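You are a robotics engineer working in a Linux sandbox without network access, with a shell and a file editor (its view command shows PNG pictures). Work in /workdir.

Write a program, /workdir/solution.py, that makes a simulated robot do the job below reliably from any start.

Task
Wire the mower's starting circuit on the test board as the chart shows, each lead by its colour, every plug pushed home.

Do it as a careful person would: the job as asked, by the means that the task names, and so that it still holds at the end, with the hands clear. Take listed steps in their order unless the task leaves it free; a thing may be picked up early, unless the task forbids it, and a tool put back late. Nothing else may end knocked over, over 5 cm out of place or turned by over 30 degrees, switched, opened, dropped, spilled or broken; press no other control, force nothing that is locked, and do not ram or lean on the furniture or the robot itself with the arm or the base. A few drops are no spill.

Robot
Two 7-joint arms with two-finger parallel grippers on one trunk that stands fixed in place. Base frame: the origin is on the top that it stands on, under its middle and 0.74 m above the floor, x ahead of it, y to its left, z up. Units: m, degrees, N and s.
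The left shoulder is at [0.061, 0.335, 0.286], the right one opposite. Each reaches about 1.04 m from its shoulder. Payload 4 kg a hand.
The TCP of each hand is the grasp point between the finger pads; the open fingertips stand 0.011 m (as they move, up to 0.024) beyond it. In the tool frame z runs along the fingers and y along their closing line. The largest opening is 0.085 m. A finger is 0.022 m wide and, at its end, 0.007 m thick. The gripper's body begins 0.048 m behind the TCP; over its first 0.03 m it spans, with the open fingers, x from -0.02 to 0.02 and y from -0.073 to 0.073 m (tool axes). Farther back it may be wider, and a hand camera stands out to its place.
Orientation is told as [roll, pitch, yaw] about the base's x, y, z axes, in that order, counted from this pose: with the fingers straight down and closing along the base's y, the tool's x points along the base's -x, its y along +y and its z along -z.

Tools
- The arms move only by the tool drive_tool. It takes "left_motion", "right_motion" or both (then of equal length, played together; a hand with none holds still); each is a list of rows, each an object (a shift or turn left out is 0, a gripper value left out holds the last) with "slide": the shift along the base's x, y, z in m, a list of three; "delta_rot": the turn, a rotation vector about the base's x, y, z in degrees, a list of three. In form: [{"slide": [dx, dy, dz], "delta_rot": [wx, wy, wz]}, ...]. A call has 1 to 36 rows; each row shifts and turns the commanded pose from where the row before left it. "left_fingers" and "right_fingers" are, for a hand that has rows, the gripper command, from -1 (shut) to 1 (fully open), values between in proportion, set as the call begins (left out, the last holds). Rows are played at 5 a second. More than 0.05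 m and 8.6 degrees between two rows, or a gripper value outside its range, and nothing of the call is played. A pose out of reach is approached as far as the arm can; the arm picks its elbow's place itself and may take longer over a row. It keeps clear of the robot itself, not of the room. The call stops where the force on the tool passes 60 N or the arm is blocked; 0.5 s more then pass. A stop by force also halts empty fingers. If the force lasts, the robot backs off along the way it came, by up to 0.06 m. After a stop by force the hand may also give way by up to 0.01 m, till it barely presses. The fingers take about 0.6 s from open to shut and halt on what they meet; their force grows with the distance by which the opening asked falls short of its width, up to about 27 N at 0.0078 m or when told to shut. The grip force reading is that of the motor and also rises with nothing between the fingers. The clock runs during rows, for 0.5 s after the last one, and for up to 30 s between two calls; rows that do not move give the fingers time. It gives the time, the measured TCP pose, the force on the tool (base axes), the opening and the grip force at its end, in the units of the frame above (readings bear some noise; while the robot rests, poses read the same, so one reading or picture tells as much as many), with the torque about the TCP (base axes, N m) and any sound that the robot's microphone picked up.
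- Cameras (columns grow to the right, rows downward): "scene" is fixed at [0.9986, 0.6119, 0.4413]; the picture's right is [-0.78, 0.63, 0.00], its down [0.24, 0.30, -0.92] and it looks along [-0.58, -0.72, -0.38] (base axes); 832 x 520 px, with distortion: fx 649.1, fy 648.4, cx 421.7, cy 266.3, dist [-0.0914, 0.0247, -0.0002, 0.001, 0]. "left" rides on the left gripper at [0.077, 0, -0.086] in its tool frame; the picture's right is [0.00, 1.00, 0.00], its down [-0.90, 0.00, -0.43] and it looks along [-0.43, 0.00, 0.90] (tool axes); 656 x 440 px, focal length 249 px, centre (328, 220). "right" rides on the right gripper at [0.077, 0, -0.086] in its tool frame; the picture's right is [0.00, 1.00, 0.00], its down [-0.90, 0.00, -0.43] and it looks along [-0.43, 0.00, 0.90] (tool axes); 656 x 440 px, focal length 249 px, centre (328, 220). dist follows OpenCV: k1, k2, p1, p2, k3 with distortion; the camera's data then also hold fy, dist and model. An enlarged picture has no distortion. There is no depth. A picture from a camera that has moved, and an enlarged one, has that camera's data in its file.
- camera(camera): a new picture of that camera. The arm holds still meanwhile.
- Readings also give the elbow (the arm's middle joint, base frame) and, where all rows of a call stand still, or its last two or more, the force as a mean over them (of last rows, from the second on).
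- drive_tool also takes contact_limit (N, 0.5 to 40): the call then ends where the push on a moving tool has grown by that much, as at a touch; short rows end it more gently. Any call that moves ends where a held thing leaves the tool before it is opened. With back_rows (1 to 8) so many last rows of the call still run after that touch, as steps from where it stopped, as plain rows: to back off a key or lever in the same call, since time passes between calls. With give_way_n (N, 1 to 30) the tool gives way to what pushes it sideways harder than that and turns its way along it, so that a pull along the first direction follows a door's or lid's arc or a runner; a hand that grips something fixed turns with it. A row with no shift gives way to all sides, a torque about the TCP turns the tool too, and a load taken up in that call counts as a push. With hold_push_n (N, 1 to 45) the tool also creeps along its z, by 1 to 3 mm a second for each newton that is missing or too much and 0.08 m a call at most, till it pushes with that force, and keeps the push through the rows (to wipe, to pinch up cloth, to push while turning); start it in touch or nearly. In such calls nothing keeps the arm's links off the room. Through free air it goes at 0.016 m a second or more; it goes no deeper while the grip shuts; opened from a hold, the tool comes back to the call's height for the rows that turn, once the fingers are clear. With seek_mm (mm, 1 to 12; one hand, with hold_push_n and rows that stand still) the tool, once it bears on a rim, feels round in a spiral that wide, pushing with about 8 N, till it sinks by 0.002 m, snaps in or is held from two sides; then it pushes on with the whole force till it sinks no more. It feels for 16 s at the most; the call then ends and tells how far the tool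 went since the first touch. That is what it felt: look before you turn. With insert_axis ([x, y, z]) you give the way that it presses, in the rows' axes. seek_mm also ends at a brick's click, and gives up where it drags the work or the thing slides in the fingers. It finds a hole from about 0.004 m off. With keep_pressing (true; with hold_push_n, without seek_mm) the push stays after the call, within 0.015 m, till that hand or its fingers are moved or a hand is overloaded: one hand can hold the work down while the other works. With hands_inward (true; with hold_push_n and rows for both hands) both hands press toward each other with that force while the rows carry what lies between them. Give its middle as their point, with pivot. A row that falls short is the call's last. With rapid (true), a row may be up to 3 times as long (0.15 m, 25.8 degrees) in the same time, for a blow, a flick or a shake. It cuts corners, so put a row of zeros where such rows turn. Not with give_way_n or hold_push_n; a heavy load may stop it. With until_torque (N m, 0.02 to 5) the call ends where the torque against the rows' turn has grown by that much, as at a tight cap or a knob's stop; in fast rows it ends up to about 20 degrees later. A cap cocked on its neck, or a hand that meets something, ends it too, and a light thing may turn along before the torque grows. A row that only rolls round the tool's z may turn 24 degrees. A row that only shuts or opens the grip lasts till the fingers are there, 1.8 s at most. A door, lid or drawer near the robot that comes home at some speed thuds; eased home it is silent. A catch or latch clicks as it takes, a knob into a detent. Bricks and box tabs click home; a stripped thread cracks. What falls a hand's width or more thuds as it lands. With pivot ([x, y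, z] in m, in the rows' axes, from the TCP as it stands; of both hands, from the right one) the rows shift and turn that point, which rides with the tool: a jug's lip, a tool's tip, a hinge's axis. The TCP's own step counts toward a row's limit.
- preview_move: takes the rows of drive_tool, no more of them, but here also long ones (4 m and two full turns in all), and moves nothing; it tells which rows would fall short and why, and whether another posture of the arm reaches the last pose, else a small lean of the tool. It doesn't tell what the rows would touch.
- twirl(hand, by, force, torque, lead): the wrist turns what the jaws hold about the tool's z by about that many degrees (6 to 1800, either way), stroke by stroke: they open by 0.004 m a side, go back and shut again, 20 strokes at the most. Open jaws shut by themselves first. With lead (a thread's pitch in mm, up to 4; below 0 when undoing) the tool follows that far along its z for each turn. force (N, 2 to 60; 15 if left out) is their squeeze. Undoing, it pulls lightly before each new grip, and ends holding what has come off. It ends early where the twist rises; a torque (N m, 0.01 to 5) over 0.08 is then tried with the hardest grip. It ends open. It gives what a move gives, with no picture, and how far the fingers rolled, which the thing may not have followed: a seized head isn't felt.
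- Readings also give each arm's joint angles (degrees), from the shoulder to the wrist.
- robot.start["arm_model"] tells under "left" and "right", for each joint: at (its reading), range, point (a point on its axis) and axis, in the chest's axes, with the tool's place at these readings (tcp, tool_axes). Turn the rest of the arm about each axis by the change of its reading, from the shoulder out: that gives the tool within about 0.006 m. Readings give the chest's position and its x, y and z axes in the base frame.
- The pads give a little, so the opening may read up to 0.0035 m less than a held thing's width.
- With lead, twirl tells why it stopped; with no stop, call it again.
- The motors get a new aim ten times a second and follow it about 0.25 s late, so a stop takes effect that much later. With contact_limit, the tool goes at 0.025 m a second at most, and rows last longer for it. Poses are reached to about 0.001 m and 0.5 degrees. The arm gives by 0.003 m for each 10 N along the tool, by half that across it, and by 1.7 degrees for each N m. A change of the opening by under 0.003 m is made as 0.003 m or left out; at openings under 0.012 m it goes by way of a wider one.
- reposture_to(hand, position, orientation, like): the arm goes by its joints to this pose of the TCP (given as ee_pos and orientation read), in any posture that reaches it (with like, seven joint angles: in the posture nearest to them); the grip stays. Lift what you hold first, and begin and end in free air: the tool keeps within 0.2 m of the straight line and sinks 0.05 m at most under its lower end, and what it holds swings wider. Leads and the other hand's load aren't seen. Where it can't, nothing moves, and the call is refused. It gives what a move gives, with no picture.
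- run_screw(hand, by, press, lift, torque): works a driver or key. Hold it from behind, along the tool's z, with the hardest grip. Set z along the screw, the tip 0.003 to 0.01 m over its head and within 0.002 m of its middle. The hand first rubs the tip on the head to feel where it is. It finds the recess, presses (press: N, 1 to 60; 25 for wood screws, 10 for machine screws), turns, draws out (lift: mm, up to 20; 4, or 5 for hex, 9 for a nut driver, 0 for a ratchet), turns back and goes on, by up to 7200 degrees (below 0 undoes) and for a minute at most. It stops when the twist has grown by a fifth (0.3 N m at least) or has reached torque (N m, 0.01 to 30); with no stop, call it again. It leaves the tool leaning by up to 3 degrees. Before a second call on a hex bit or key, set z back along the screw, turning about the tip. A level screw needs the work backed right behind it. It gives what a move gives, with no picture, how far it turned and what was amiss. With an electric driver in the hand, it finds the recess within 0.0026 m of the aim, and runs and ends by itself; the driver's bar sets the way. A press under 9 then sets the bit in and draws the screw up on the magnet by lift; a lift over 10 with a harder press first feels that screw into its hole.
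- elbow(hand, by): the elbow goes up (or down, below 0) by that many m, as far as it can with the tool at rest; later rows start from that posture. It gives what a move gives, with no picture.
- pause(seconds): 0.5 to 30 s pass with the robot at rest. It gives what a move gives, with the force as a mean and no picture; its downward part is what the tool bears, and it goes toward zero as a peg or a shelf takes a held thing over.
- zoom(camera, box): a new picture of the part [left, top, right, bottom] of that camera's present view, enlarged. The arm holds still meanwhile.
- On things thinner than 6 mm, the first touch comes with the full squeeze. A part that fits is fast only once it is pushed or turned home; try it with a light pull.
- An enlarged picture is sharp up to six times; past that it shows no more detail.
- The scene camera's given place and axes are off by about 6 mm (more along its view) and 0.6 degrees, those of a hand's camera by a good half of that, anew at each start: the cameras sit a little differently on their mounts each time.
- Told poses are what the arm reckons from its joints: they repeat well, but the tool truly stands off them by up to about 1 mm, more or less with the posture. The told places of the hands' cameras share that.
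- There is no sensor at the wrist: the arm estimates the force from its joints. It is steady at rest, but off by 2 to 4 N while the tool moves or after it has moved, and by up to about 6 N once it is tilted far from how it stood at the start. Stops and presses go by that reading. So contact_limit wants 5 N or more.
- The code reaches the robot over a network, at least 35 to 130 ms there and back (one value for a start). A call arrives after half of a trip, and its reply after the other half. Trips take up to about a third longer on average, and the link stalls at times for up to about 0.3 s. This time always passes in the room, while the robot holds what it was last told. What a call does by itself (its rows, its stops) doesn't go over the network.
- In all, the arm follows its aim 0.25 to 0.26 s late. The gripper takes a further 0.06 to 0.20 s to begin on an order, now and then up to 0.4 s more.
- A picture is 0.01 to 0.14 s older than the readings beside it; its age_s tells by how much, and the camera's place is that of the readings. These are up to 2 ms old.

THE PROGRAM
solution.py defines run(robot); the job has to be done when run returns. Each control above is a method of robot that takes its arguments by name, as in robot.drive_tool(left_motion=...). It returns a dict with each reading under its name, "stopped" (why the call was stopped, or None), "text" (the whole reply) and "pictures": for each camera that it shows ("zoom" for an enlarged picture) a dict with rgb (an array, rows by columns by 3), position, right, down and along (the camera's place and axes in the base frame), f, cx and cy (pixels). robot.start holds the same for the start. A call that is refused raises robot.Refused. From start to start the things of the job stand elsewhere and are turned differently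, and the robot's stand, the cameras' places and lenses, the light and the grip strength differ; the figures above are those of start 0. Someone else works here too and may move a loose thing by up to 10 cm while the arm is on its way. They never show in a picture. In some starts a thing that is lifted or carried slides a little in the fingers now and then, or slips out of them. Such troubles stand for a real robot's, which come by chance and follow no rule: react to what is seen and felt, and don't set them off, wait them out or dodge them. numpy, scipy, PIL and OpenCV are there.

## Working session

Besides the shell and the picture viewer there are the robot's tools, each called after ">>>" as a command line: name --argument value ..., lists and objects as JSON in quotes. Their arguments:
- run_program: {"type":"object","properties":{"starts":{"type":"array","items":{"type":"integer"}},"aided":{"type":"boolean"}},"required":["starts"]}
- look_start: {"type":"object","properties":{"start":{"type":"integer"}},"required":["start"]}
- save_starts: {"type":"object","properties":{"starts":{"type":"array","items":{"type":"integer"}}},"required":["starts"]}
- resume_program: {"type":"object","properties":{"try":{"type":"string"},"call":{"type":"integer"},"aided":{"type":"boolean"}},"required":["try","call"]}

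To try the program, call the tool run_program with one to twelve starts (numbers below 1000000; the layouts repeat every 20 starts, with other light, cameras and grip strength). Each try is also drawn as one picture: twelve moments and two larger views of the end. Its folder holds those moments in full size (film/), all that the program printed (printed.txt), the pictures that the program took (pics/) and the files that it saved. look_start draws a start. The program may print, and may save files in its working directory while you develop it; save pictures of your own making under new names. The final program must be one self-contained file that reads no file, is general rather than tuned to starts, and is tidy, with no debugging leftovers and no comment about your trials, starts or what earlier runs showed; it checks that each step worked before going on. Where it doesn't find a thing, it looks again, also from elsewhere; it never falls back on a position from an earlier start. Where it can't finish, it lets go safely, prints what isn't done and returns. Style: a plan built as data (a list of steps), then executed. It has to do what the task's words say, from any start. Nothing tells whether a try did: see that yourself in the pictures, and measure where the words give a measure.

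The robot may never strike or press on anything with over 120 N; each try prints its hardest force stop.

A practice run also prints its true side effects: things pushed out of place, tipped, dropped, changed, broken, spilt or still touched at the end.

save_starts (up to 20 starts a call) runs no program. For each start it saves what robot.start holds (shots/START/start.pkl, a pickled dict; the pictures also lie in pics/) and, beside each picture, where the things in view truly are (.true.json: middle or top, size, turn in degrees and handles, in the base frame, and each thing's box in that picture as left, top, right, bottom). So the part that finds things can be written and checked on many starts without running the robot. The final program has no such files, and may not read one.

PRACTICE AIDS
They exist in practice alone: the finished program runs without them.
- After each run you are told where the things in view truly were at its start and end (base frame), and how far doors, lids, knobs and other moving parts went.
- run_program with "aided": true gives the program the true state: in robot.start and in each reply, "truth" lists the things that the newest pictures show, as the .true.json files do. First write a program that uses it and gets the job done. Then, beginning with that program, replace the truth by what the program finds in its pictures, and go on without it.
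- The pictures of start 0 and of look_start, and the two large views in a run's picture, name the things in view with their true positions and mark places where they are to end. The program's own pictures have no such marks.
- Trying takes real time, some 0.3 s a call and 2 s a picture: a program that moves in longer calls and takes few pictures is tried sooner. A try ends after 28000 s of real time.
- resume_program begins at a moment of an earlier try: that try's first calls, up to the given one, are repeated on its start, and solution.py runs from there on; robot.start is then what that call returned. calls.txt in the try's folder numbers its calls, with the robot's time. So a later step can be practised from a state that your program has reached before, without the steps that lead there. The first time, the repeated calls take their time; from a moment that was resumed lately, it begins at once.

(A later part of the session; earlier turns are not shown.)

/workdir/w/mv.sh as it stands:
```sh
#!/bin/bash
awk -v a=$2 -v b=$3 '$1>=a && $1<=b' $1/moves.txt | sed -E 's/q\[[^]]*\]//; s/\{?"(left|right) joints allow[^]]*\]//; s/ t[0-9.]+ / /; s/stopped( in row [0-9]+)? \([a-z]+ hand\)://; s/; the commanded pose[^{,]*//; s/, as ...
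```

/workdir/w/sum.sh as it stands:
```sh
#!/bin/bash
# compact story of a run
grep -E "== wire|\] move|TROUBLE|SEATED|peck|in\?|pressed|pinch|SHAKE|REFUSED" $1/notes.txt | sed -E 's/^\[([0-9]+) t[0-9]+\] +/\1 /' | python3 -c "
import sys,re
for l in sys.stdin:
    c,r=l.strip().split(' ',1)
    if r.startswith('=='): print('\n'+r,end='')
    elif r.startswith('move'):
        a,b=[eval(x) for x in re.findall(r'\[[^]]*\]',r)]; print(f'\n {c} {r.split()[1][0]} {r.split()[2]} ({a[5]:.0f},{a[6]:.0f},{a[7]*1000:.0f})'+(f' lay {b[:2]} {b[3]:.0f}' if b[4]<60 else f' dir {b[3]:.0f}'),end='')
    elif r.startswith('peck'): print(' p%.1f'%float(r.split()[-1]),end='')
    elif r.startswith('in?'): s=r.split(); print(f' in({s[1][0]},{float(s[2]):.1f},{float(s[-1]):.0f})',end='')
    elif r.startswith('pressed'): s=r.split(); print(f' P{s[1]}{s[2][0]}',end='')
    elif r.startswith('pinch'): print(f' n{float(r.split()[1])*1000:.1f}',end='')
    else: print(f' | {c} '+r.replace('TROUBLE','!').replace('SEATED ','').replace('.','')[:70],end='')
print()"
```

```bash
cd /workdir; awk -F'[][ ]' '$2>=510 && $2<=566' runs/041_start802/notes.txt | grep -vE "prior|option" | cut -c1-150; w/mv.sh runs/041_start802 514 565 200;  awk -F'[][ ]' '$2>=468 && $2<=500' runs/041_start815/notes.txt | grep -vE "prior|option" | cut -c1-150
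```

```text
[510 t886] socket 0.78 [-0.0694 -0.7224  0.3511] cord 0.03638
[513 t890]    settle mm [-0.0073  0.0094 -0.6069] 
[514 t893] peck [0. 0. 0.] depth 4.003
[514 t893]       load [0. 0. 0.] [0. 0. 0.] 0.0116
[515 t895]       load [-0.6  2.9  5. ] [ 0.2  0.1 -0.5] 0.0116
[516 t897]       load [0.1 1.7 6.3] [-0.3  0.3 -4.2] 0.0116
[517 t899]    pressed 10 - [0.4 0.5 0. ]
[518 t899]    held 1.35 err(along,y,w) [-0.2  0.6 -0.2] tilt 1.0 true tilt 2 yaw -159.0 z 0.069
[518 t899]    in? True 8.178 0.997
[522 t904]    settle mm [ 0.0949 -0.1102 -0.6379] 
[523 t906]    pinch 0.0076 42.1
[523 t906]       load [0. 0. 0.] [0. 0. 0.] 0.0076
[524 t908]       load [-0.4  1.6  7.7] [-0.1 -1.1 -0.5] 0.0076
[525 t910]       load [-1.4  2.5 15.7] [ 0.  -1.7 -0.8] 0.0076
[526 t913]       load [-1.2  5.5 24.5] [ 0.1 -2.3 -1.4] 0.0076
[527 t915]       load [-0.7  5.2 30.6] [ 0.2 -2.3 -1.7] 0.0076
[528 t917]       load [-0.4  3.5 31.2] [ 0.2 -2.2 -1.7] 0.0076
[529 t923]    pressed 32 - [-0.7  0.6  2.2]
[531 t926]    settle mm [-0.4282  0.1368 -0.1782] 
[532 t927]    pinch 0.0076 42.2
[532 t927]       load [0. 0. 0.] [0. 0. 0.] 0.0076
[533 t930]       load [-0.3  2.4  8.8] [ 0.7 -1.  -0.3] 0.0073
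[534 t932]       load [-1.4  4.6 16.2] [ 0.9 -2.1 -0.9] 0.0073
[535 t934]       load [-0.8  5.9 25. ] [ 0.9 -2.4 -1.3] 0.0073
[536 t937]       load [-1.3  5.9 33.3] [ 1.  -2.3 -1.6] 0.0073
[538 t941]    pressed 42 - [-0.1  3.1  0.7]
[541 t949] SEATED motor + [0. 0. 6.]
[541 t949] move right 0.1 [0.266, -0.447, 0.081, 255.0, 90.0, 60.0, 0.0, 0.0] [0.266, -0.447, 0.081, 255.0, 90.0, 60.0, 0.0, 0.0]
[550 t969]    settle mm [-0.1695  0.3746  0.0301] 
[551 t971]    pinch 0.0119 17.5
[554 t974]    settle mm [0.3507 0.2215 0.0291] 
[555 t976]    pinch 0.0041 38.3
[558 t980]    settle mm [-0.2255  0.0101  0.331 ] 
[559 t981]    pinch 0.0116 19.8
[563 t985]    settle mm [ 0.2626  0.5658 -0.97  ] 
[564 t987]    pinch 0.0116 17.8
[566 t995] move right 7.6 [0.266, -0.447, 0.067, 285.0, 90.0, 37.0, 180.0, 0.0] [0.112, -0.199, 0.006, 165.0, 0.0, 37.0, 180.0, 0.0]
514 drive left [0.2766, -0.4291, 0.0923] [1.4, 76.1, 61.1] F[-1.6, -3.5, 2.6] op 0.0116 41.4    the force on the tool changed by as much as was asked, as far along as the tool got , 'stops so far': 1,
515 drive left [0.2768, -0.429, 0.0918] [1.4, 76.4, 61.0] F[-2.2, -0.6, 7.6] op 0.0116 42.0    , 'stops so far': 1}
516 drive left [0.2763, -0.4288, 0.0881] [0.3, 76.4, 60.3] F[-1.5, -1.8, 8.9] op 0.0116 41.9    , 'stops so far': 1}
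517 drive left [0.2761, -0.4291, 0.0883] [0.8, 75.9, 60.8] F[-1.2, -3.0, 2.6] op 0.0116 42.0    , 'stops so far': 1}
519 drive left [0.2762, -0.4291, 0.0883] [0.8, 75.9, 60.8] F[-1.1, -2.6, 2.0] op 0.0224 0.0    , 'stops so far': 1}
520 drive left [0.2747, -0.4324, 0.1025] [0.8, 75.9, 60.8] F[-1.6, -2.3, 1.2] op 0.0224 0.1    , 'stops so far': 1}
521 drive left [0.2748, -0.4324, 0.1039] [0.8, 75.9, 60.8] F[-1.9, -2.7, 0.9] op 0.0224 0.0    , 'stops so far': 1}
522 drive left [0.2747, -0.4325, 0.1025] [0.8, 75.9, 60.8] F[-1.8, -2.8, 1.6] op 0.0224 0.0    , 'stops so far': 1}
523 drive left [0.2748, -0.4325, 0.1025] [0.7, 75.9, 60.7] F[-1.3, -2.7, 2.1] op 0.0076 42.1    , 'stops so far': 1}
524 drive left [0.2747, -0.4336, 0.102] [-0.1, 76.5, 59.8] F[-1.7, -1.1, 9.8] op 0.0076 41.9    , 'stops so far': 1}
525 drive left [0.2748, -0.4342, 0.1017] [-1.3, 77.3, 58.6] F[-2.7, -0.2, 17.8] op 0.0076 41.5    , 'stops so far': 1}
526 drive left [0.2749, -0.4348, 0.1011] [-3.2, 78.0, 56.7] F[-2.5, 2.8, 26.6] op 0.0076 41.5    , 'stops so far': 1}
527 drive left [0.275, -0.4348, 0.1008] [-4.9, 78.6, 55.0] F[-2.0, 2.5, 32.7] op 0.0076 41.7    , 'stops so far': 1}
528 drive left [0.275, -0.4347, 0.1008] [-5.6, 78.8, 54.3] F[-1.7, 0.8, 33.3] op 0.0076 41.8    , 'stops so far': 1}
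529 drive left [0.275, -0.4348, 0.1018] [0.7, 76.1, 60.7] F[-2.0, -2.1, 4.3] op 0.0076 41.6    , 'stops so far': 1}
530 drive left [0.2752, -0.435, 0.1008] [0.7, 76.1, 60.7] F[-1.1, -3.6, 1.7] op 0.0219 0.0    , 'stops so far': 1}
531 drive left [0.2742, -0.4322, 0.1029] [0.8, 76.1, 60.8] F[-1.5, -3.6, 1.2] op 0.0219 0.1    , 'stops so far': 1}
532 drive left [0.2743, -0.4322, 0.1026] [0.6, 76.1, 60.6] F[-1.0, -3.5, 1.5] op 0.0076 42.2    , 'stops so far': 1}
533 drive left [0.275, -0.4332, 0.1023] [-0.3, 76.8, 59.6] F[-1.3, -1.1, 10.3] op 0.0073 41.3    , 'stops so far': 1}
534 drive left [0.2752, -0.4343, 0.1017] [-1.0, 77.5, 58.8] F[-2.4, 1.1, 17.7] op 0.0073 41.8    , 'stops so far': 1}
535 drive left [0.2752, -0.4346, 0.1013] [-3.3, 78.2, 56.5] F[-1.8, 2.4, 26.5] op 0.0073 41.7    , 'stops so far': 1}
536 drive left [0.2753, -0.4345, 0.101] [-5.2, 79.0, 54.5] F[-2.3, 2.4, 34.8] op 0.0073 41.7    , 'stops so far': 1}
537 drive left [0.2754, -0.4334, 0.1009] [-6.7, 79.6, 52.9] F[-1.0, 0.0, 2.3] op 0.0076 41.4    the arm was blocked, 'stops so far': 2, 'stopped in row 9 (left hand)': 'the arm was blocked; the comman
538 drive left [0.2754, -0.4334, 0.1009] [-6.9, 79.5, 52.8] F[-1.1, -0.4, 2.2] op 0.0076 42.1    , 'stops so far': 2}
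539 drive left [0.2758, -0.4345, 0.1001] [-6.9, 79.5, 52.8] F[-0.3, -3.1, 1.0] op 0.0219 0.1    , 'stops so far': 2}
540 drive left [0.3102, -0.3745, 0.1724] [-6.9, 79.5, 52.8] F[-1.0, -4.1, -0.5] op 0.0219 0.0    , 'stops so far': 2}
542 repos left [0.5921, -0.0228, 0.2587] [37.6, 52.9, 123.2] F[0.1, -3.3, 1.1] op 0.0219 0.1  [ 1.  0.  1. -0. -1.  1.  0.]  {'stops so far': 2}
543 repos left [0.5673, 0.4428, 0.3144] [29.0, 15.2, 172.6] F[0.0, -2.5, -0.9] op 0.0219 0.1  [-0. -0. -1.  0.  0. -0. -0.]  {'stops so far': 2}
544 repos left [0.2055, 0.7264, 0.4103] [0.0, -0.2, -110.0] F[0.5, -2.2, -0.7] op 0.0219 0.1  [-2. -0. -2.  0.  1. -0. -1.]  {'stops so far': 2}
545 repos right [0.2466, -0.627, 0.2924] [-6.2, -14.5, 96.3] F[0.6, 0.9, 2.5] op 0.0224 0.0  [-1.  0. -2.  0.  0. -0. -0.]  {'stops so far': 2}
546 repos right [0.254, -0.4922, 0.2097] [0.1, -30.3, 74.9] F[0.9, -0.8, 2.2] op 0.0224 0.0  [-1. -0. -1. -0.  0. -0. -1.]  {'stops so far': 2}
547 drive right [0.2574, -0.4774, 0.1249] [-0.2, -30.0, 75.1] F[0.8, 0.5, 2.0] op 0.0224 0.1    , 'stops so far': 2}
548 drive right [0.2621, -0.4636, 0.0984] [0.3, -29.7, 74.8] F[1.3, -0.1, 1.7] op 0.0224 0.1    , 'stops so far': 2}
549 drive right [0.2621, -0.4638, 0.0986] [0.3, -29.6, 74.8] F[1.4, -0.1, 1.7] op 0.0224 0.1    , 'stops so far': 2}
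550 drive right [0.2658, -0.4468, 0.0982] [0.3, -29.6, 74.8] F[0.6, -0.1, 1.8] op 0.0224 0.0    , 'stops so far': 2}
551 drive right [0.2659, -0.4469, 0.0983] [0.2, -29.6, 74.9] F[1.0, -0.1, 2.0] op 0.0119 17.5    , 'stops so far': 2}
552 drive right [0.2659, -0.4469, 0.0983] [0.2, -29.6, 74.9] F[0.6, -0.1, 1.7] op 0.0216 0.1    , 'stops so far': 2}
553 drive right [0.2653, -0.4473, 0.1109] [0.2, -29.6, 74.9] F[0.8, 1.2, 2.7] op 0.0216 0.1    , 'stops so far': 2}
554 drive right [0.2663, -0.4469, 0.1107] [0.2, -29.6, 74.9] F[0.4, 1.0, 2.7] op 0.0216 0.2    , 'stops so far': 2}
555 drive right [0.2665, -0.4462, 0.1118] [0.2, -29.8, 74.9] F[0.5, 2.3, 6.4] op 0.0041 38.3    , 'stops so far': 2}
556 drive right [0.2666, -0.4461, 0.1117] [0.2, -29.7, 74.9] F[0.3, 0.8, 2.2] op 0.0219 0.1    , 'stops so far': 2}
557 drive right [0.2661, -0.4484, 0.0973] [0.2, -29.8, 74.9] F[-0.2, 1.1, 1.4] op 0.0219 0.1    , 'stops so far': 2}
558 drive right [0.2657, -0.4472, 0.0985] [0.2, -29.7, 74.9] F[-0.1, 0.9, 1.7] op 0.0219 0.0    , 'stops so far': 2}
559 drive right [0.2656, -0.4471, 0.0985] [0.2, -29.7, 74.9] F[-0.3, 0.8, 1.8] op 0.0116 19.8    , 'stops so far': 2}
560 drive right [0.2656, -0.4471, 0.0985] [0.2, -29.7, 74.9] F[-0.1, 0.9, 1.6] op 0.0216 0.2    , 'stops so far': 2}
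561 drive right [0.2664, -0.4465, 0.1037] [0.2, -29.7, 74.9] F[-0.5, 0.2, 1.8] op 0.0216 0.1    , 'stops so far': 2}
562 drive right [0.2654, -0.448, 0.1047] [0.2, -29.7, 74.9] F[-0.2, 0.2, 1.7] op 0.0216 0.1    , 'stops so far': 2}
563 drive right [0.2662, -0.4466, 0.1034] [0.3, -29.8, 74.9] F[0.3, 0.5, 1.6] op 0.0216 0.1    , 'stops so far': 2}
564 drive right [0.2664, -0.4465, 0.1047] [0.2, -29.8, 74.9] F[0.9, 0.5, 1.1] op 0.0116 17.8    , 'stops so far': 2}
565 drive right [0.2664, -0.4466, 0.1047] [0.2, -29.8, 74.9] F[0.6, 0.5, 0.9] op 0.0216 0.0    , 'stops so far': 2}
[468 t799] socket 0.54 [-0.4352  0.1018  0.015 ] cord 0
[471 t802]    settle mm [ 0.0269 -0.9464  0.8169] 
[472 t806] peck [0. 0. 0.] depth 2.838
[472 t806]       load [0. 0. 0.] [0. 0. 0.] 0.0116
[473 t808]       load [-0.5  1.7  4.2] [-0.2  0.1 -2. ] 0.0116
[474 t810]       load [-0.7  1.   4.9] [-0.3 -0.1 -6. ] 0.0116
[475 t811]    pressed 10 - [-1.1 -1.3 -1.1]
[476 t811]    held 1.32 err(along,y,w) [ 0.6  0.5 -0.3] tilt 1.0 true tilt 1 yaw -178.0 z 0.069
[476 t811]    in? True 8.569 1.002
[479 t816]    settle mm [ 0.2855  0.4407 -0.1938] 
[480 t818]    pinch 0.0076 25.7
[480 t818]       load [0. 0. 0.] [0. 0. 0.] 0.0076
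[481 t820]       load [-0.7  1.7 10.6] [ 0.2 -2.  -0.8] 0.0072
[482 t823]       load [-0.2  2.7 18.8] [ 0.6 -3.  -1.3] 0.0072
[483 t825]       load [-1.4  5.7 29.3] [ 0.8 -3.3 -1.8] 0.0072
[484 t827]       load [-0.4  3.7 30.9] [ 0.9 -3.1 -2.1] 0.0076
[485 t828]       load [-0.3  1.6 31.7] [ 0.8 -2.8 -2.3] 0.0076
[486 t829]       load [-0.3  1.6 31.6] [ 0.8 -2.8 -2.3] 0.0076
[487 t834]    pressed 32 - [-1.3  0.6  2.8]
[489 t837]    settle mm [-0.3236 -0.0147  0.1889] 
[490 t839]    pinch 0.0072 25.8
[490 t839]       load [0. 0. 0.] [0. 0. 0.] 0.0072
[491 t841]       load [-0.5  1.7 10.8] [ 0.2 -1.7 -0.3] 0.0072
[492 t844]       load [-0.4  2.1 19.2] [ 0.6 -2.5 -0.7] 0.0072
[493 t846]       load [-1.2  5.  29.7] [ 0.8 -3.  -1.7] 0.0072
[494 t849]       load [-1.4  5.6 38.5] [ 0.1 -3.9 -3. ] 0.0076
[495 t850]       load [-1.9  4.2 41.3] [ 0.1 -3.8 -3.2] 0.0076
[496 t852]       load [-1.1  2.6 40.9] [ 0.  -3.7 -3.2] 0.0076
[497 t858]    pressed 42 - [-1.8  0.6  3. ]
```

```bash
cd /workdir; for n in 805 806 807 808 809 810 811 812 816; do echo "=== $n"; w/sum.sh runs/041_start$n; done
```

```text
=== 805

== wire the yellow lead
 104 l 2.9 (0,180,0) lay [0.333, -0.059] 27
 145 l 3.3 (30,180,0) dir 45 p4.3 P10- in(T,8.1,1) P22- n7.2 P32- n7.2 P42- | 202 solenoid COIL [1 1 7]
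 202 r 0.1 (60,0,0) dir 300 n11.6 n11.6 P32s n11.6
 225 r 3.8 (48,0,0) lay [0.133, -0.119] 195
 261 l 2.6 (30,180,0) dir 30 p5.5 P10- in(T,9.0,0) P22s n9.2 | 316 solenoid COIL [-0  0  0]
 322 r 4.2 (48,0,0) dir 270 p2.0 P10- in(T,7.9,1) P22s n9.6 | 368 switch START [0 0 0]
== wire the red lead
 375 r 1.9 (30,180,0) dir 15 p8.6 in(T,8.2,1) P22s n9.2 | 410 battery + [-0  0  0]
 416 r 2.6 (15,180,0) dir -30 p4.8 P10- in(T,6.8,1) P22s n9.2 | 455 solenoid IN [-0  0  0]
== wire the blue lead
 463 l 2.1 (0,180,0) lay [0.233, -0.159] -26
 504 l 4.1 (41,0,0) dir 30 p5.6 P10- in(T,7.9,3) P22s n9.2 | 544 solenoid OUT [-0  0  0]
 550 l 3.6 (15,180,7) dir 60 | 557 ! its plug lies askew
 557 l 2.6 (23,180,5) dir 60 p5.3 P10- in(T,9.7,9) n7.6 P32- n7.6 P42- | 609 motor + [-0  0  6]
 609 r 0.1 (60,0,0) dir 255 n12.0 n7.2 P32s n6.8
== wire the black lead
 639 r 1.9 (23,180,0) dir 15 p8.3 in(T,8.4,0) P22s n9.2 | 671 battery - [-0  0  0]
 678 r 0.6 (23,180,0) dir -0 p6.8 in(T,7.3,0) P22s n9.2 | 720 motor - [-0  0  0]
=== 806

== wire the yellow lead
 89 r 2.9 (15,180,0) dir -30 p7.8 in(T,7.5,0) P22s n9.5 | 122 solenoid COIL [-0  0  0]
 128 l 2.5 (23,180,0) dir 75 | 138 ! its plug lies askew
 138 l 2.2 (23,180,0) dir 75 p4.9 P10- in(T,8.9,0) n7.6 P32- | 177 switch START [ 0 -0  6]
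 177 r 0.1 (60,0,0) dir 270 n11.5 n4.9 n12.1 n11.5
 199 r 4.3 (41,0,0) lay [0.393, -0.499] 15
 227 r 1.4 (15,180,0) dir 30 | 235 ! its plug lies askew
 235 r 0.5 (23,180,0) dir 15 p4.4 P10- in(T,7.5,0) P22s n8.8 | 281 switch START [ 0 -0  0]
== wire the red lead
 290 r 1.4 (23,180,0) dir 30 p7.5 in(T,7.4,0) P22s n8.8 | 325 battery + [ 0 -0  0]
 331 r 1.1 (30,180,0) dir -0 p4.4 P10- in(T,6.3,0) P22s n7.9 | 369 solenoid IN [0 0 1]
== wire the blue lead
 374 l 2.8 (15,180,0) dir 30 p4.8 P10- in(T,7.6,0) P22s n8.8 | 414 solenoid OUT [0 0 0]
 420 l 3.6 (15,180,7) dir 60 | 426 ! its plug lies askew
 426 l 2.8 (15,180,7) dir 60 p4.3 P10- in(T,7.8,1) n7.9 P32- n7.2 P42- | 478 motor + [0 0 6]
 478 r 0.1 (60,0,0) dir 255 n12.1 n7.9 P32s n6.5
== wire the black lead
 514 r 1.4 (0,180,0) lay [0.293, -0.839] -12
 554 r 2 (37,180,0) dir 30 p7.9 in(T,7.7,0) P22s n8.8 | 587 battery - [ 0 -0  0]
 592 r 0.8 (23,180,0) dir 0 p7.8 in(T,7.9,1) P22s n8.8 | 626 motor - [0 0 0]
=== 807

== wire the yellow lead
 90 r 3 (15,180,0) dir -15 p4.7 P10- in(T,8.2,1) P22s n7.9 | 129 solenoid COIL [-0  0  0]
 135 l 4.7 (15,180,7) dir 105 p5.8 P10- in(T,10.1,0) n7.6 P32- | 187 switch START [0 0 6]
 187 r 0.1 (60,0,0) dir 270 n11.5 n11.5 P32s n6.0
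== wire the red lead
 221 r 1.8 (30,180,0) dir 15 p8.1 in(T,8.3,0) P22s n9.2 | 256 battery + [0 0 0]
 262 r 1.2 (30,180,0) dir -0 p7.1 in(T,5.8,0) P22s n9.2 | 297 solenoid IN [-0  0  0]
== wire the blue lead
 303 l 2.7 (0,180,0) lay [0.233, -0.119] -4
 345 l 2.8 (23,180,0) dir 30 | 363 SHAKE True None | 368 ! the left arm was held up on its way
 374 l 3.5 (15,180,0) dir 60 p5.5 P10- in(T,8.5,1) P22s n9.6 | 414 solenoid OUT [-0  0  0]
 423 l 3.6 (15,180,7) dir 60 p5.4 P10- in(T,7.5,1) n7.6 P32- n7.2 P42- | 477 motor + [0 0 5]
 477 r 0.2 (60,0,0) dir 285 n12.0 n7.6 P32s n6.7
== wire the black lead
 507 r 1.8 (30,180,0) dir 30 p7.2 in(T,7.5,0) P22s n9.2 | 539 battery - [0 0 1]
 551 r 0.6 (23,180,0) dir 0 p5.7 P10- in(T,8.4,0) P22s n9.2 | 590 motor - [0 0 0]
=== 808

== wire the yellow lead
 88 r 3.3 (15,180,0) dir -15 p8.0 in(T,7.8,0) P22s n9.2 | 125 solenoid COIL [-1  0  0]
 131 l 3.8 (23,180,0) dir 75 p0.3 P10- p1.2 P10- p1.2 P10- p1.3 P10- p1.7 P10- p1.8 P10- p2.2 P10- | 233 SHAKE True None | 238 ! the hole of switch START wasn't found
 242 l 2.6 (-40,180,0) lay [0.373, -0.459] 75
 274 r 1.5 (15,180,0) dir 45 | 280 ! its plug lies askew
 280 r 1.1 (23,180,0) dir 15 p6.4 in(T,6.2,1) P22s n7.6 | 316 switch START [-0 -0  0]
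== wire the red lead
 324 r 1.8 (30,180,0) dir 15 p8.4 in(T,8.3,0) P22s n9.2 | 360 battery + [-0 -0  0]
 366 r 1.5 (23,180,0) dir 0 p4.1 P10- in(T,6.8,1) n7.9 P32s n8.4 | 410 solenoid IN [-0  0  0]
== wire the blue lead
 417 l 2.6 (23,180,0) dir 30 p3.5 P10- p3.3 P10- p3.2 P10- p3.2 P10- p2.9 P10- p2.6 P10- p2.3 P10- | 517 SHAKE True None | 522 ! the hole of solenoid OUT wasn't found
 529 l 3.5 (15,180,0) dir 60 p-0.8 p-0.5 p-0.6 p-0.6 p-0.6 p0.0 P10- p-0.1 | 604 SHAKE True None | 609 ! the hole of solenoid OUT wasn't found
 650 r 3 (-25,0,0) lay [0.293, -0.099] 9
 682 r 3.6 (30,180,0) dir 0 p7.2 in(T,7.1,1) P22s n9.2 | 717 solenoid OUT [-0  0  0]
 730 l 4.3 (-40,180,0) lay [0.233, -0.179] 60
 764 l 5.7 (15,180,7) dir 60 p-1.1 p-0.9 p-0.4 p0.0 P10- p-0.1 p0.3 P10- p0.2 P10- | 846 SHAKE True None | 851 ! the hole of motor + wasn't found
 857 l 3.6 (37,180,0) lay [0.173, -0.239] -90
 893 l 5.4 (-40,180,0) lay [0.253, -0.199] 60 | 903 ! its plug isn't where it was seen
 903 l 4.5 (30,180,0) lay [0.033, -0.159] 195
 932 l 6.4 (37,180,0) lay [0.173, -0.199] -168
 969 l 3.7 (23,180,0) lay [0.193, -0.119] 139
 1006 l 4 (-20,180,0) lay [0.193, -0.139] 179
 1046 l 2.4 (23,180,0) lay [0.193, -0.179] -135
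 1110 r 5.5 (41,0,0) dir -15 p7.5 in(T,7.5,1) P22s n8.9 | 1146 solenoid OUT [-0  0  0] | 1146 ! it took too many attempts
== wire the black lead
 1155 r 2.4 (0,180,0) lay [0.374, -0.839] 5
 1199 r 1.6 (30,180,0) dir 30 p5.9 P10- in(T,7.5,1) P22s n8.9 | 1237 battery - [-1 -0  0]
 1243 r 0.6 (23,180,0) dir -0 p7.6 in(T,7.5,0) P22s n8.9 | 1277 motor - [-0  0  0]
 1300 l 5 (37,180,0) dir 90 p7.2 in(T,7.2,0) n0.0 n7.9 | 1342 SHAKE True None | 1347 ! its plug isn't felt in motor +
=== 809

== wire the yellow lead
 88 l 3 (30,180,0) dir 45 p5.2 P10- in(T,8.4,1) P22s n9.3 | 130 solenoid COIL [-0  0  0]
 136 l 2.8 (23,180,0) dir 75 p0.5 P10- p1.0 P10- p0.4 P10- p4.3 P10- in(T,8.2,0) P22s n9.3 | 202 switch START [ 0 -0  0]
== wire the red lead
 211 r 1.9 (23,180,0) dir 30 p7.0 in(T,6.7,1) P22s n8.7 | 244 battery + [ 0 -0  0]
 250 r 1 (30,180,0) dir 0 p5.5 P10- in(T,8.5,1) P22s n8.1 | 284 solenoid IN [-0  0  1]
== wire the blue lead
 292 r 3.8 (-25,0,0) lay [0.353, -0.099] 16
 322 l 2.9 (37,180,0) dir 15 p5.2 P10- in(T,9.0,0) P22s n8.7 | 365 solenoid OUT [-0  0  0]
 378 l 2.6 (-20,180,0) lay [0.293, -0.199] 45
 406 l 2.7 (23,180,5) dir 60 p-7.0 p-8.0 | 464 SHAKE True None | 469 ! the hole of motor + wasn't found
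 475 l 5.2 (15,180,7) dir 60 | 495 SHAKE True None | 500 ! the left arm didn't get there
 516 r 0.3 (45,0,0) dir 345 n9.3
 533 l 3.3 (15,180,0) dir 30 | 544 ! its plug lies askew
 544 l 2.7 (23,180,0) dir 30 p5.9 P10- in(T,5.9,0) P22s n9.3 | 582 solenoid OUT [-0  0  0]
 589 l 3.6 (-40,180,0) lay [0.273, -0.199] 45
 623 l 3.4 (-20,180,0) lay [0.313, -0.219] 30
 651 l 4.2 (-25,0,0) lay [0.313, -0.219] 30
 674 l 2.7 (30,180,0) lay [0.113, -0.119] 195
 704 l 4.2 (23,180,0) dir 45 p5.2 P10- in(T,8.2,0) P22s n8.7 | 742 solenoid OUT [-0  0  0]
 749 l 3.6 (-40,180,0) lay [0.293, -0.199] 45 | 772 ! it took too many attempts
== wire the black lead
 781 r 1.7 (15,180,0) dir 15 p6.2 in(T,6.5,1) P22s n9.3 | 817 battery - [ 0 -0  0]
 823 r 0.7 (23,180,0) dir -0 p7.9 in(T,7.1,1) P22s n8.7 | 857 motor - [0 0 0]
 881 l 3.2 (0,0,0) lay [0.313, -0.219] 30
 914 l 3.6 (-25,0,0) lay [0.253, -0.179] 45
 945 l 2.8 (0,0,0) lay [0.273, -0.219] 45
 968 l 2.8 (23,180,0) lay [0.093, -0.099] 180
 998 l 4.7 (48,0,0) dir 30 p5.6 P10- in(T,7.9,3) P22s n8.7 | 1039 solenoid OUT [-0  0  0]
 1050 l 3.4 (-40,180,0) lay [0.293, -0.199] 45 | 1057 ! its plug isn't where it was seen
 1070 r 4.8 (-40,180,0) lay [0.193, -0.159] 105
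 1101 l 6.5 (15,180,7) dir 60 p-0.4 p-0.4 p-0.0 p-0.7 p-0.7 p-0.3 p0.3 P10- | 1191 SHAKE True None | 1196 ! the hole of motor + wasn't found
 1203 l 6.2 (30,180,4) dir 90 p1.3 P10- | 1245 SHAKE True None | 1250 ! the hole of motor + wasn't found
 1256 l 10.5 (23,180,5) dir 60 | 1263 ! its plug isn't where it was seen
=== 810

== wire the yellow lead
 88 r 3.1 (15,180,0) dir -15 p5.4 P10- in(T,6.0,0) P22- n7.2 P32s n8.0 | 137 solenoid COIL [-0 -0  0]
 152 l 4.4 (15,180,7) dir 105 p5.6 P10- in(T,9.6,2) n7.2 P32- | 199 switch START [ 0 -0  6]
 199 r 0.1 (60,0,0) dir 270 n11.5 n7.2 P32s n6.4
== wire the red lead
 229 r 1.7 (30,180,0) dir 15 p3.8 P10- in(T,6.2,1) P22s n7.7 | 267 battery + [ 0 -0  1]
 279 r 0.8 (0,0,0) lay [0.333, -0.799] -45
 316 r 1.2 (23,180,0) dir 0 p5.1 P10- in(T,6.7,1) n7.7 P32s n8.3 | 358 solenoid IN [-0 -0  0]
== wire the blue lead
 365 l 3.8 (41,0,0) dir 15 p0.5 P10- p5.0 P10- in(T,8.1,1) P22s n8.8 | 416 solenoid OUT [-0 -0  0]
 422 l 3.2 (15,180,7) dir 60 | 429 ! its plug lies askew
 429 l 2.8 (15,180,7) dir 60 p4.6 P10- in(T,6.4,2) n7.7 P32s n8.8 | 479 motor + [-0  0  0]
== wire the black lead
 489 r 1.9 (0,0,0) lay [0.312, -0.859] -21
 520 r 2.6 (41,0,0) dir 30 p0.6 P10- p8.2 in(T,8.2,1) P22s n7.2 | 568 battery - [ 0 -0  0]
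 572 r 0.7 (23,180,0) dir -0 p8.0 in(T,7.9,0) P22s n9.1 | 605 motor - [0 0 0]
=== 811

== wire the yellow lead
 89 r 2.4 (23,180,0) dir -30 p6.5 in(T,6.5,1) P22s n9.2 | 128 solenoid COIL [0 1 0]
 136 l 1.2 (30,180,0) dir 45 p-0.3 p4.3 P10- in(T,6.9,0) P22s n9.2 | 181 switch START [-0 -0  0]
== wire the red lead
 190 r 2.2 (30,180,0) dir 60 p7.6 in(T,7.5,0) P22s n9.2 | 227 battery + [-0  0  0]
 233 r 2.1 (23,180,0) dir -15 p5.8 P10- in(T,8.1,0) P22s n9.2 | 273 solenoid IN [0 1 0]
== wire the blue lead
 283 r 2.2 (30,180,0) dir -15 p6.7 in(T,6.7,0) P22s n9.2 | 322 solenoid OUT [0 1 0]
 339 r 1 (23,180,0) dir -45 p6.0 P10- in(T,6.9,0) P22s n9.2 | 385 motor + [0 0 0]
== wire the black lead
 392 r 2.8 (15,180,0) dir -105 p4.7 P10- in(T,8.3,1) P22s n7.5 | 429 battery - [-1  0  0]
 436 r 1.7 (23,180,0) dir -30 p3.9 P10- in(T,8.1,1) P22s n9.2 | 475 motor - [0 0 0]
=== 812

== wire the yellow lead
 94 l 3.4 (37,180,0) dir -90 p-0.4 p-0.4 p-0.3 p-0.5 | 152 SHAKE True None | 157 ! the hole of solenoid COIL wasn't found
 163 l 2.5 (0,0,0) lay [0.532, 0.481] -41
 192 l 4.7 (23,180,0) dir 15 | 199 ! its plug isn't where it was seen
 225 l 4.5 (48,0,0) dir -60 p1.1 P10- p1.5 P10- in(T,8.2,1) P22s n7.2 | 277 solenoid COIL [-0  1  0]
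 284 r 2.2 (41,0,0) dir -15 p8.1 in(T,8.1,1) P22s n7.5 | 324 switch START [-0  0  0]
== wire the red lead
 331 r 2.6 (30,180,0) dir 105 p5.0 P10- in(T,8.0,0) P22s n9.3 | 370 battery + [-0  0  0]
 382 l 1.5 (23,180,0) dir 45 | 393 ! its plug lies askew
 393 l 1.1 (30,180,0) dir 15 p4.1 P10- in(T,7.5,0) P22s n7.5 | 428 solenoid IN [-0  1  0]
== wire the blue lead
 437 l 3.3 (0,0,0) lay [0.552, 0.381] 7
 466 r 2.7 (37,180,0) dir -15 p6.3 in(T,6.5,0) P22s n9.3 | 504 solenoid OUT [0 1 0]
 512 l 1.5 (-40,180,0) lay [0.412, 0.341] 75 | 518 ! its plug lies askew
 518 l 1.1 (-40,180,0) lay [0.412, 0.341] 75 | 524 ! its plug isn't where it was seen
 531 l 1.7 (-25,0,0) lay [0.472, 0.301] 30 | 537 ! its plug lies askew
 537 l 1.6 (-20,180,0) lay [0.432, 0.321] 30
 569 r 2.2 (41,0,0) dir -45 | 593 SHAKE True None | 598 ! the fingers shut to 00000 m, which isn't a plug alone
 598 l 2.4 (30,180,4) lay [0.272, 0.38] 195 | 612 SHAKE True None | 617 ! the fingers shut to 00023 m, which isn't a plug alone
 617 l 0.2 (60,180,0) dir 0 n11.9 n9.3
 634 r 3.7 (30,180,4) dir -45 | 645 ! its plug lies askew
 645 r 2.4 (41,0,0) dir -60 p-0.7 p-0.0 p-0.9 p-0.9 p0.9 P10- in(T,7.0,1) P22s n7.2 | 713 motor + [0 0 0]
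== wire the black lead
 722 l 3 (41,0,0) dir 30 p2.5 P10- in(T,8.0,0) P22s n9.3 | 767 battery - [-0  0  0]
 772 l 1.5 (30,180,0) dir 30 | 790 SHAKE True None | 795 ! the left arm was held up on its way
=== 816

== wire the yellow lead
 106 r 2.7 (15,180,0) dir -30 p5.9 P10- in(T,7.1,0) P22s n9.2 | 143 solenoid COIL [0 0 0]
 150 l 1.1 (23,180,0) dir 60 p5.4 P10- in(T,8.9,0) P22s n8.2 | 198 switch START [ 0 -0  0]
== wire the red lead
 206 r 1.8 (30,180,0) dir 15 p7.7 in(T,7.7,0) P22s n8.8 | 241 battery + [ 0 -0  0]
 248 r 2.7 (15,180,0) dir 60 p7.0 in(T,8.1,0) P22s n8.8 | 281 solenoid IN [0 0 0]
== wire the blue lead
 288 r 2.9 (0,180,0) lay [0.332, -0.019] 13
 328 l 3.6 (23,180,0) dir 0 p5.1 P10- in(T,5.5,0) P22s n9.2 | 375 solenoid OUT [0 0 0]
 385 l 2.3 (37,180,0) dir 75 | 396 ! its plug lies askew
 396 r 1.8 (15,180,0) dir -45 p6.2 in(T,5.7,0) P22s n8.2 | 439 motor + [ 0 -0  0]
== wire the black lead
 446 r 2.3 (15,180,0) dir 15 p6.3 in(T,5.8,0) P22s n9.2 | 482 battery - [-0 -0  0]
 488 r 0.9 (23,180,0) dir 0 p4.1 P10- in(T,8.0,0) P22s n8.8 | 522 motor - [ 0 -0  1]
 539 r 0.3 (60,0,0) dir 370
 578 r 0.7 (45,0,0) dir 370
```

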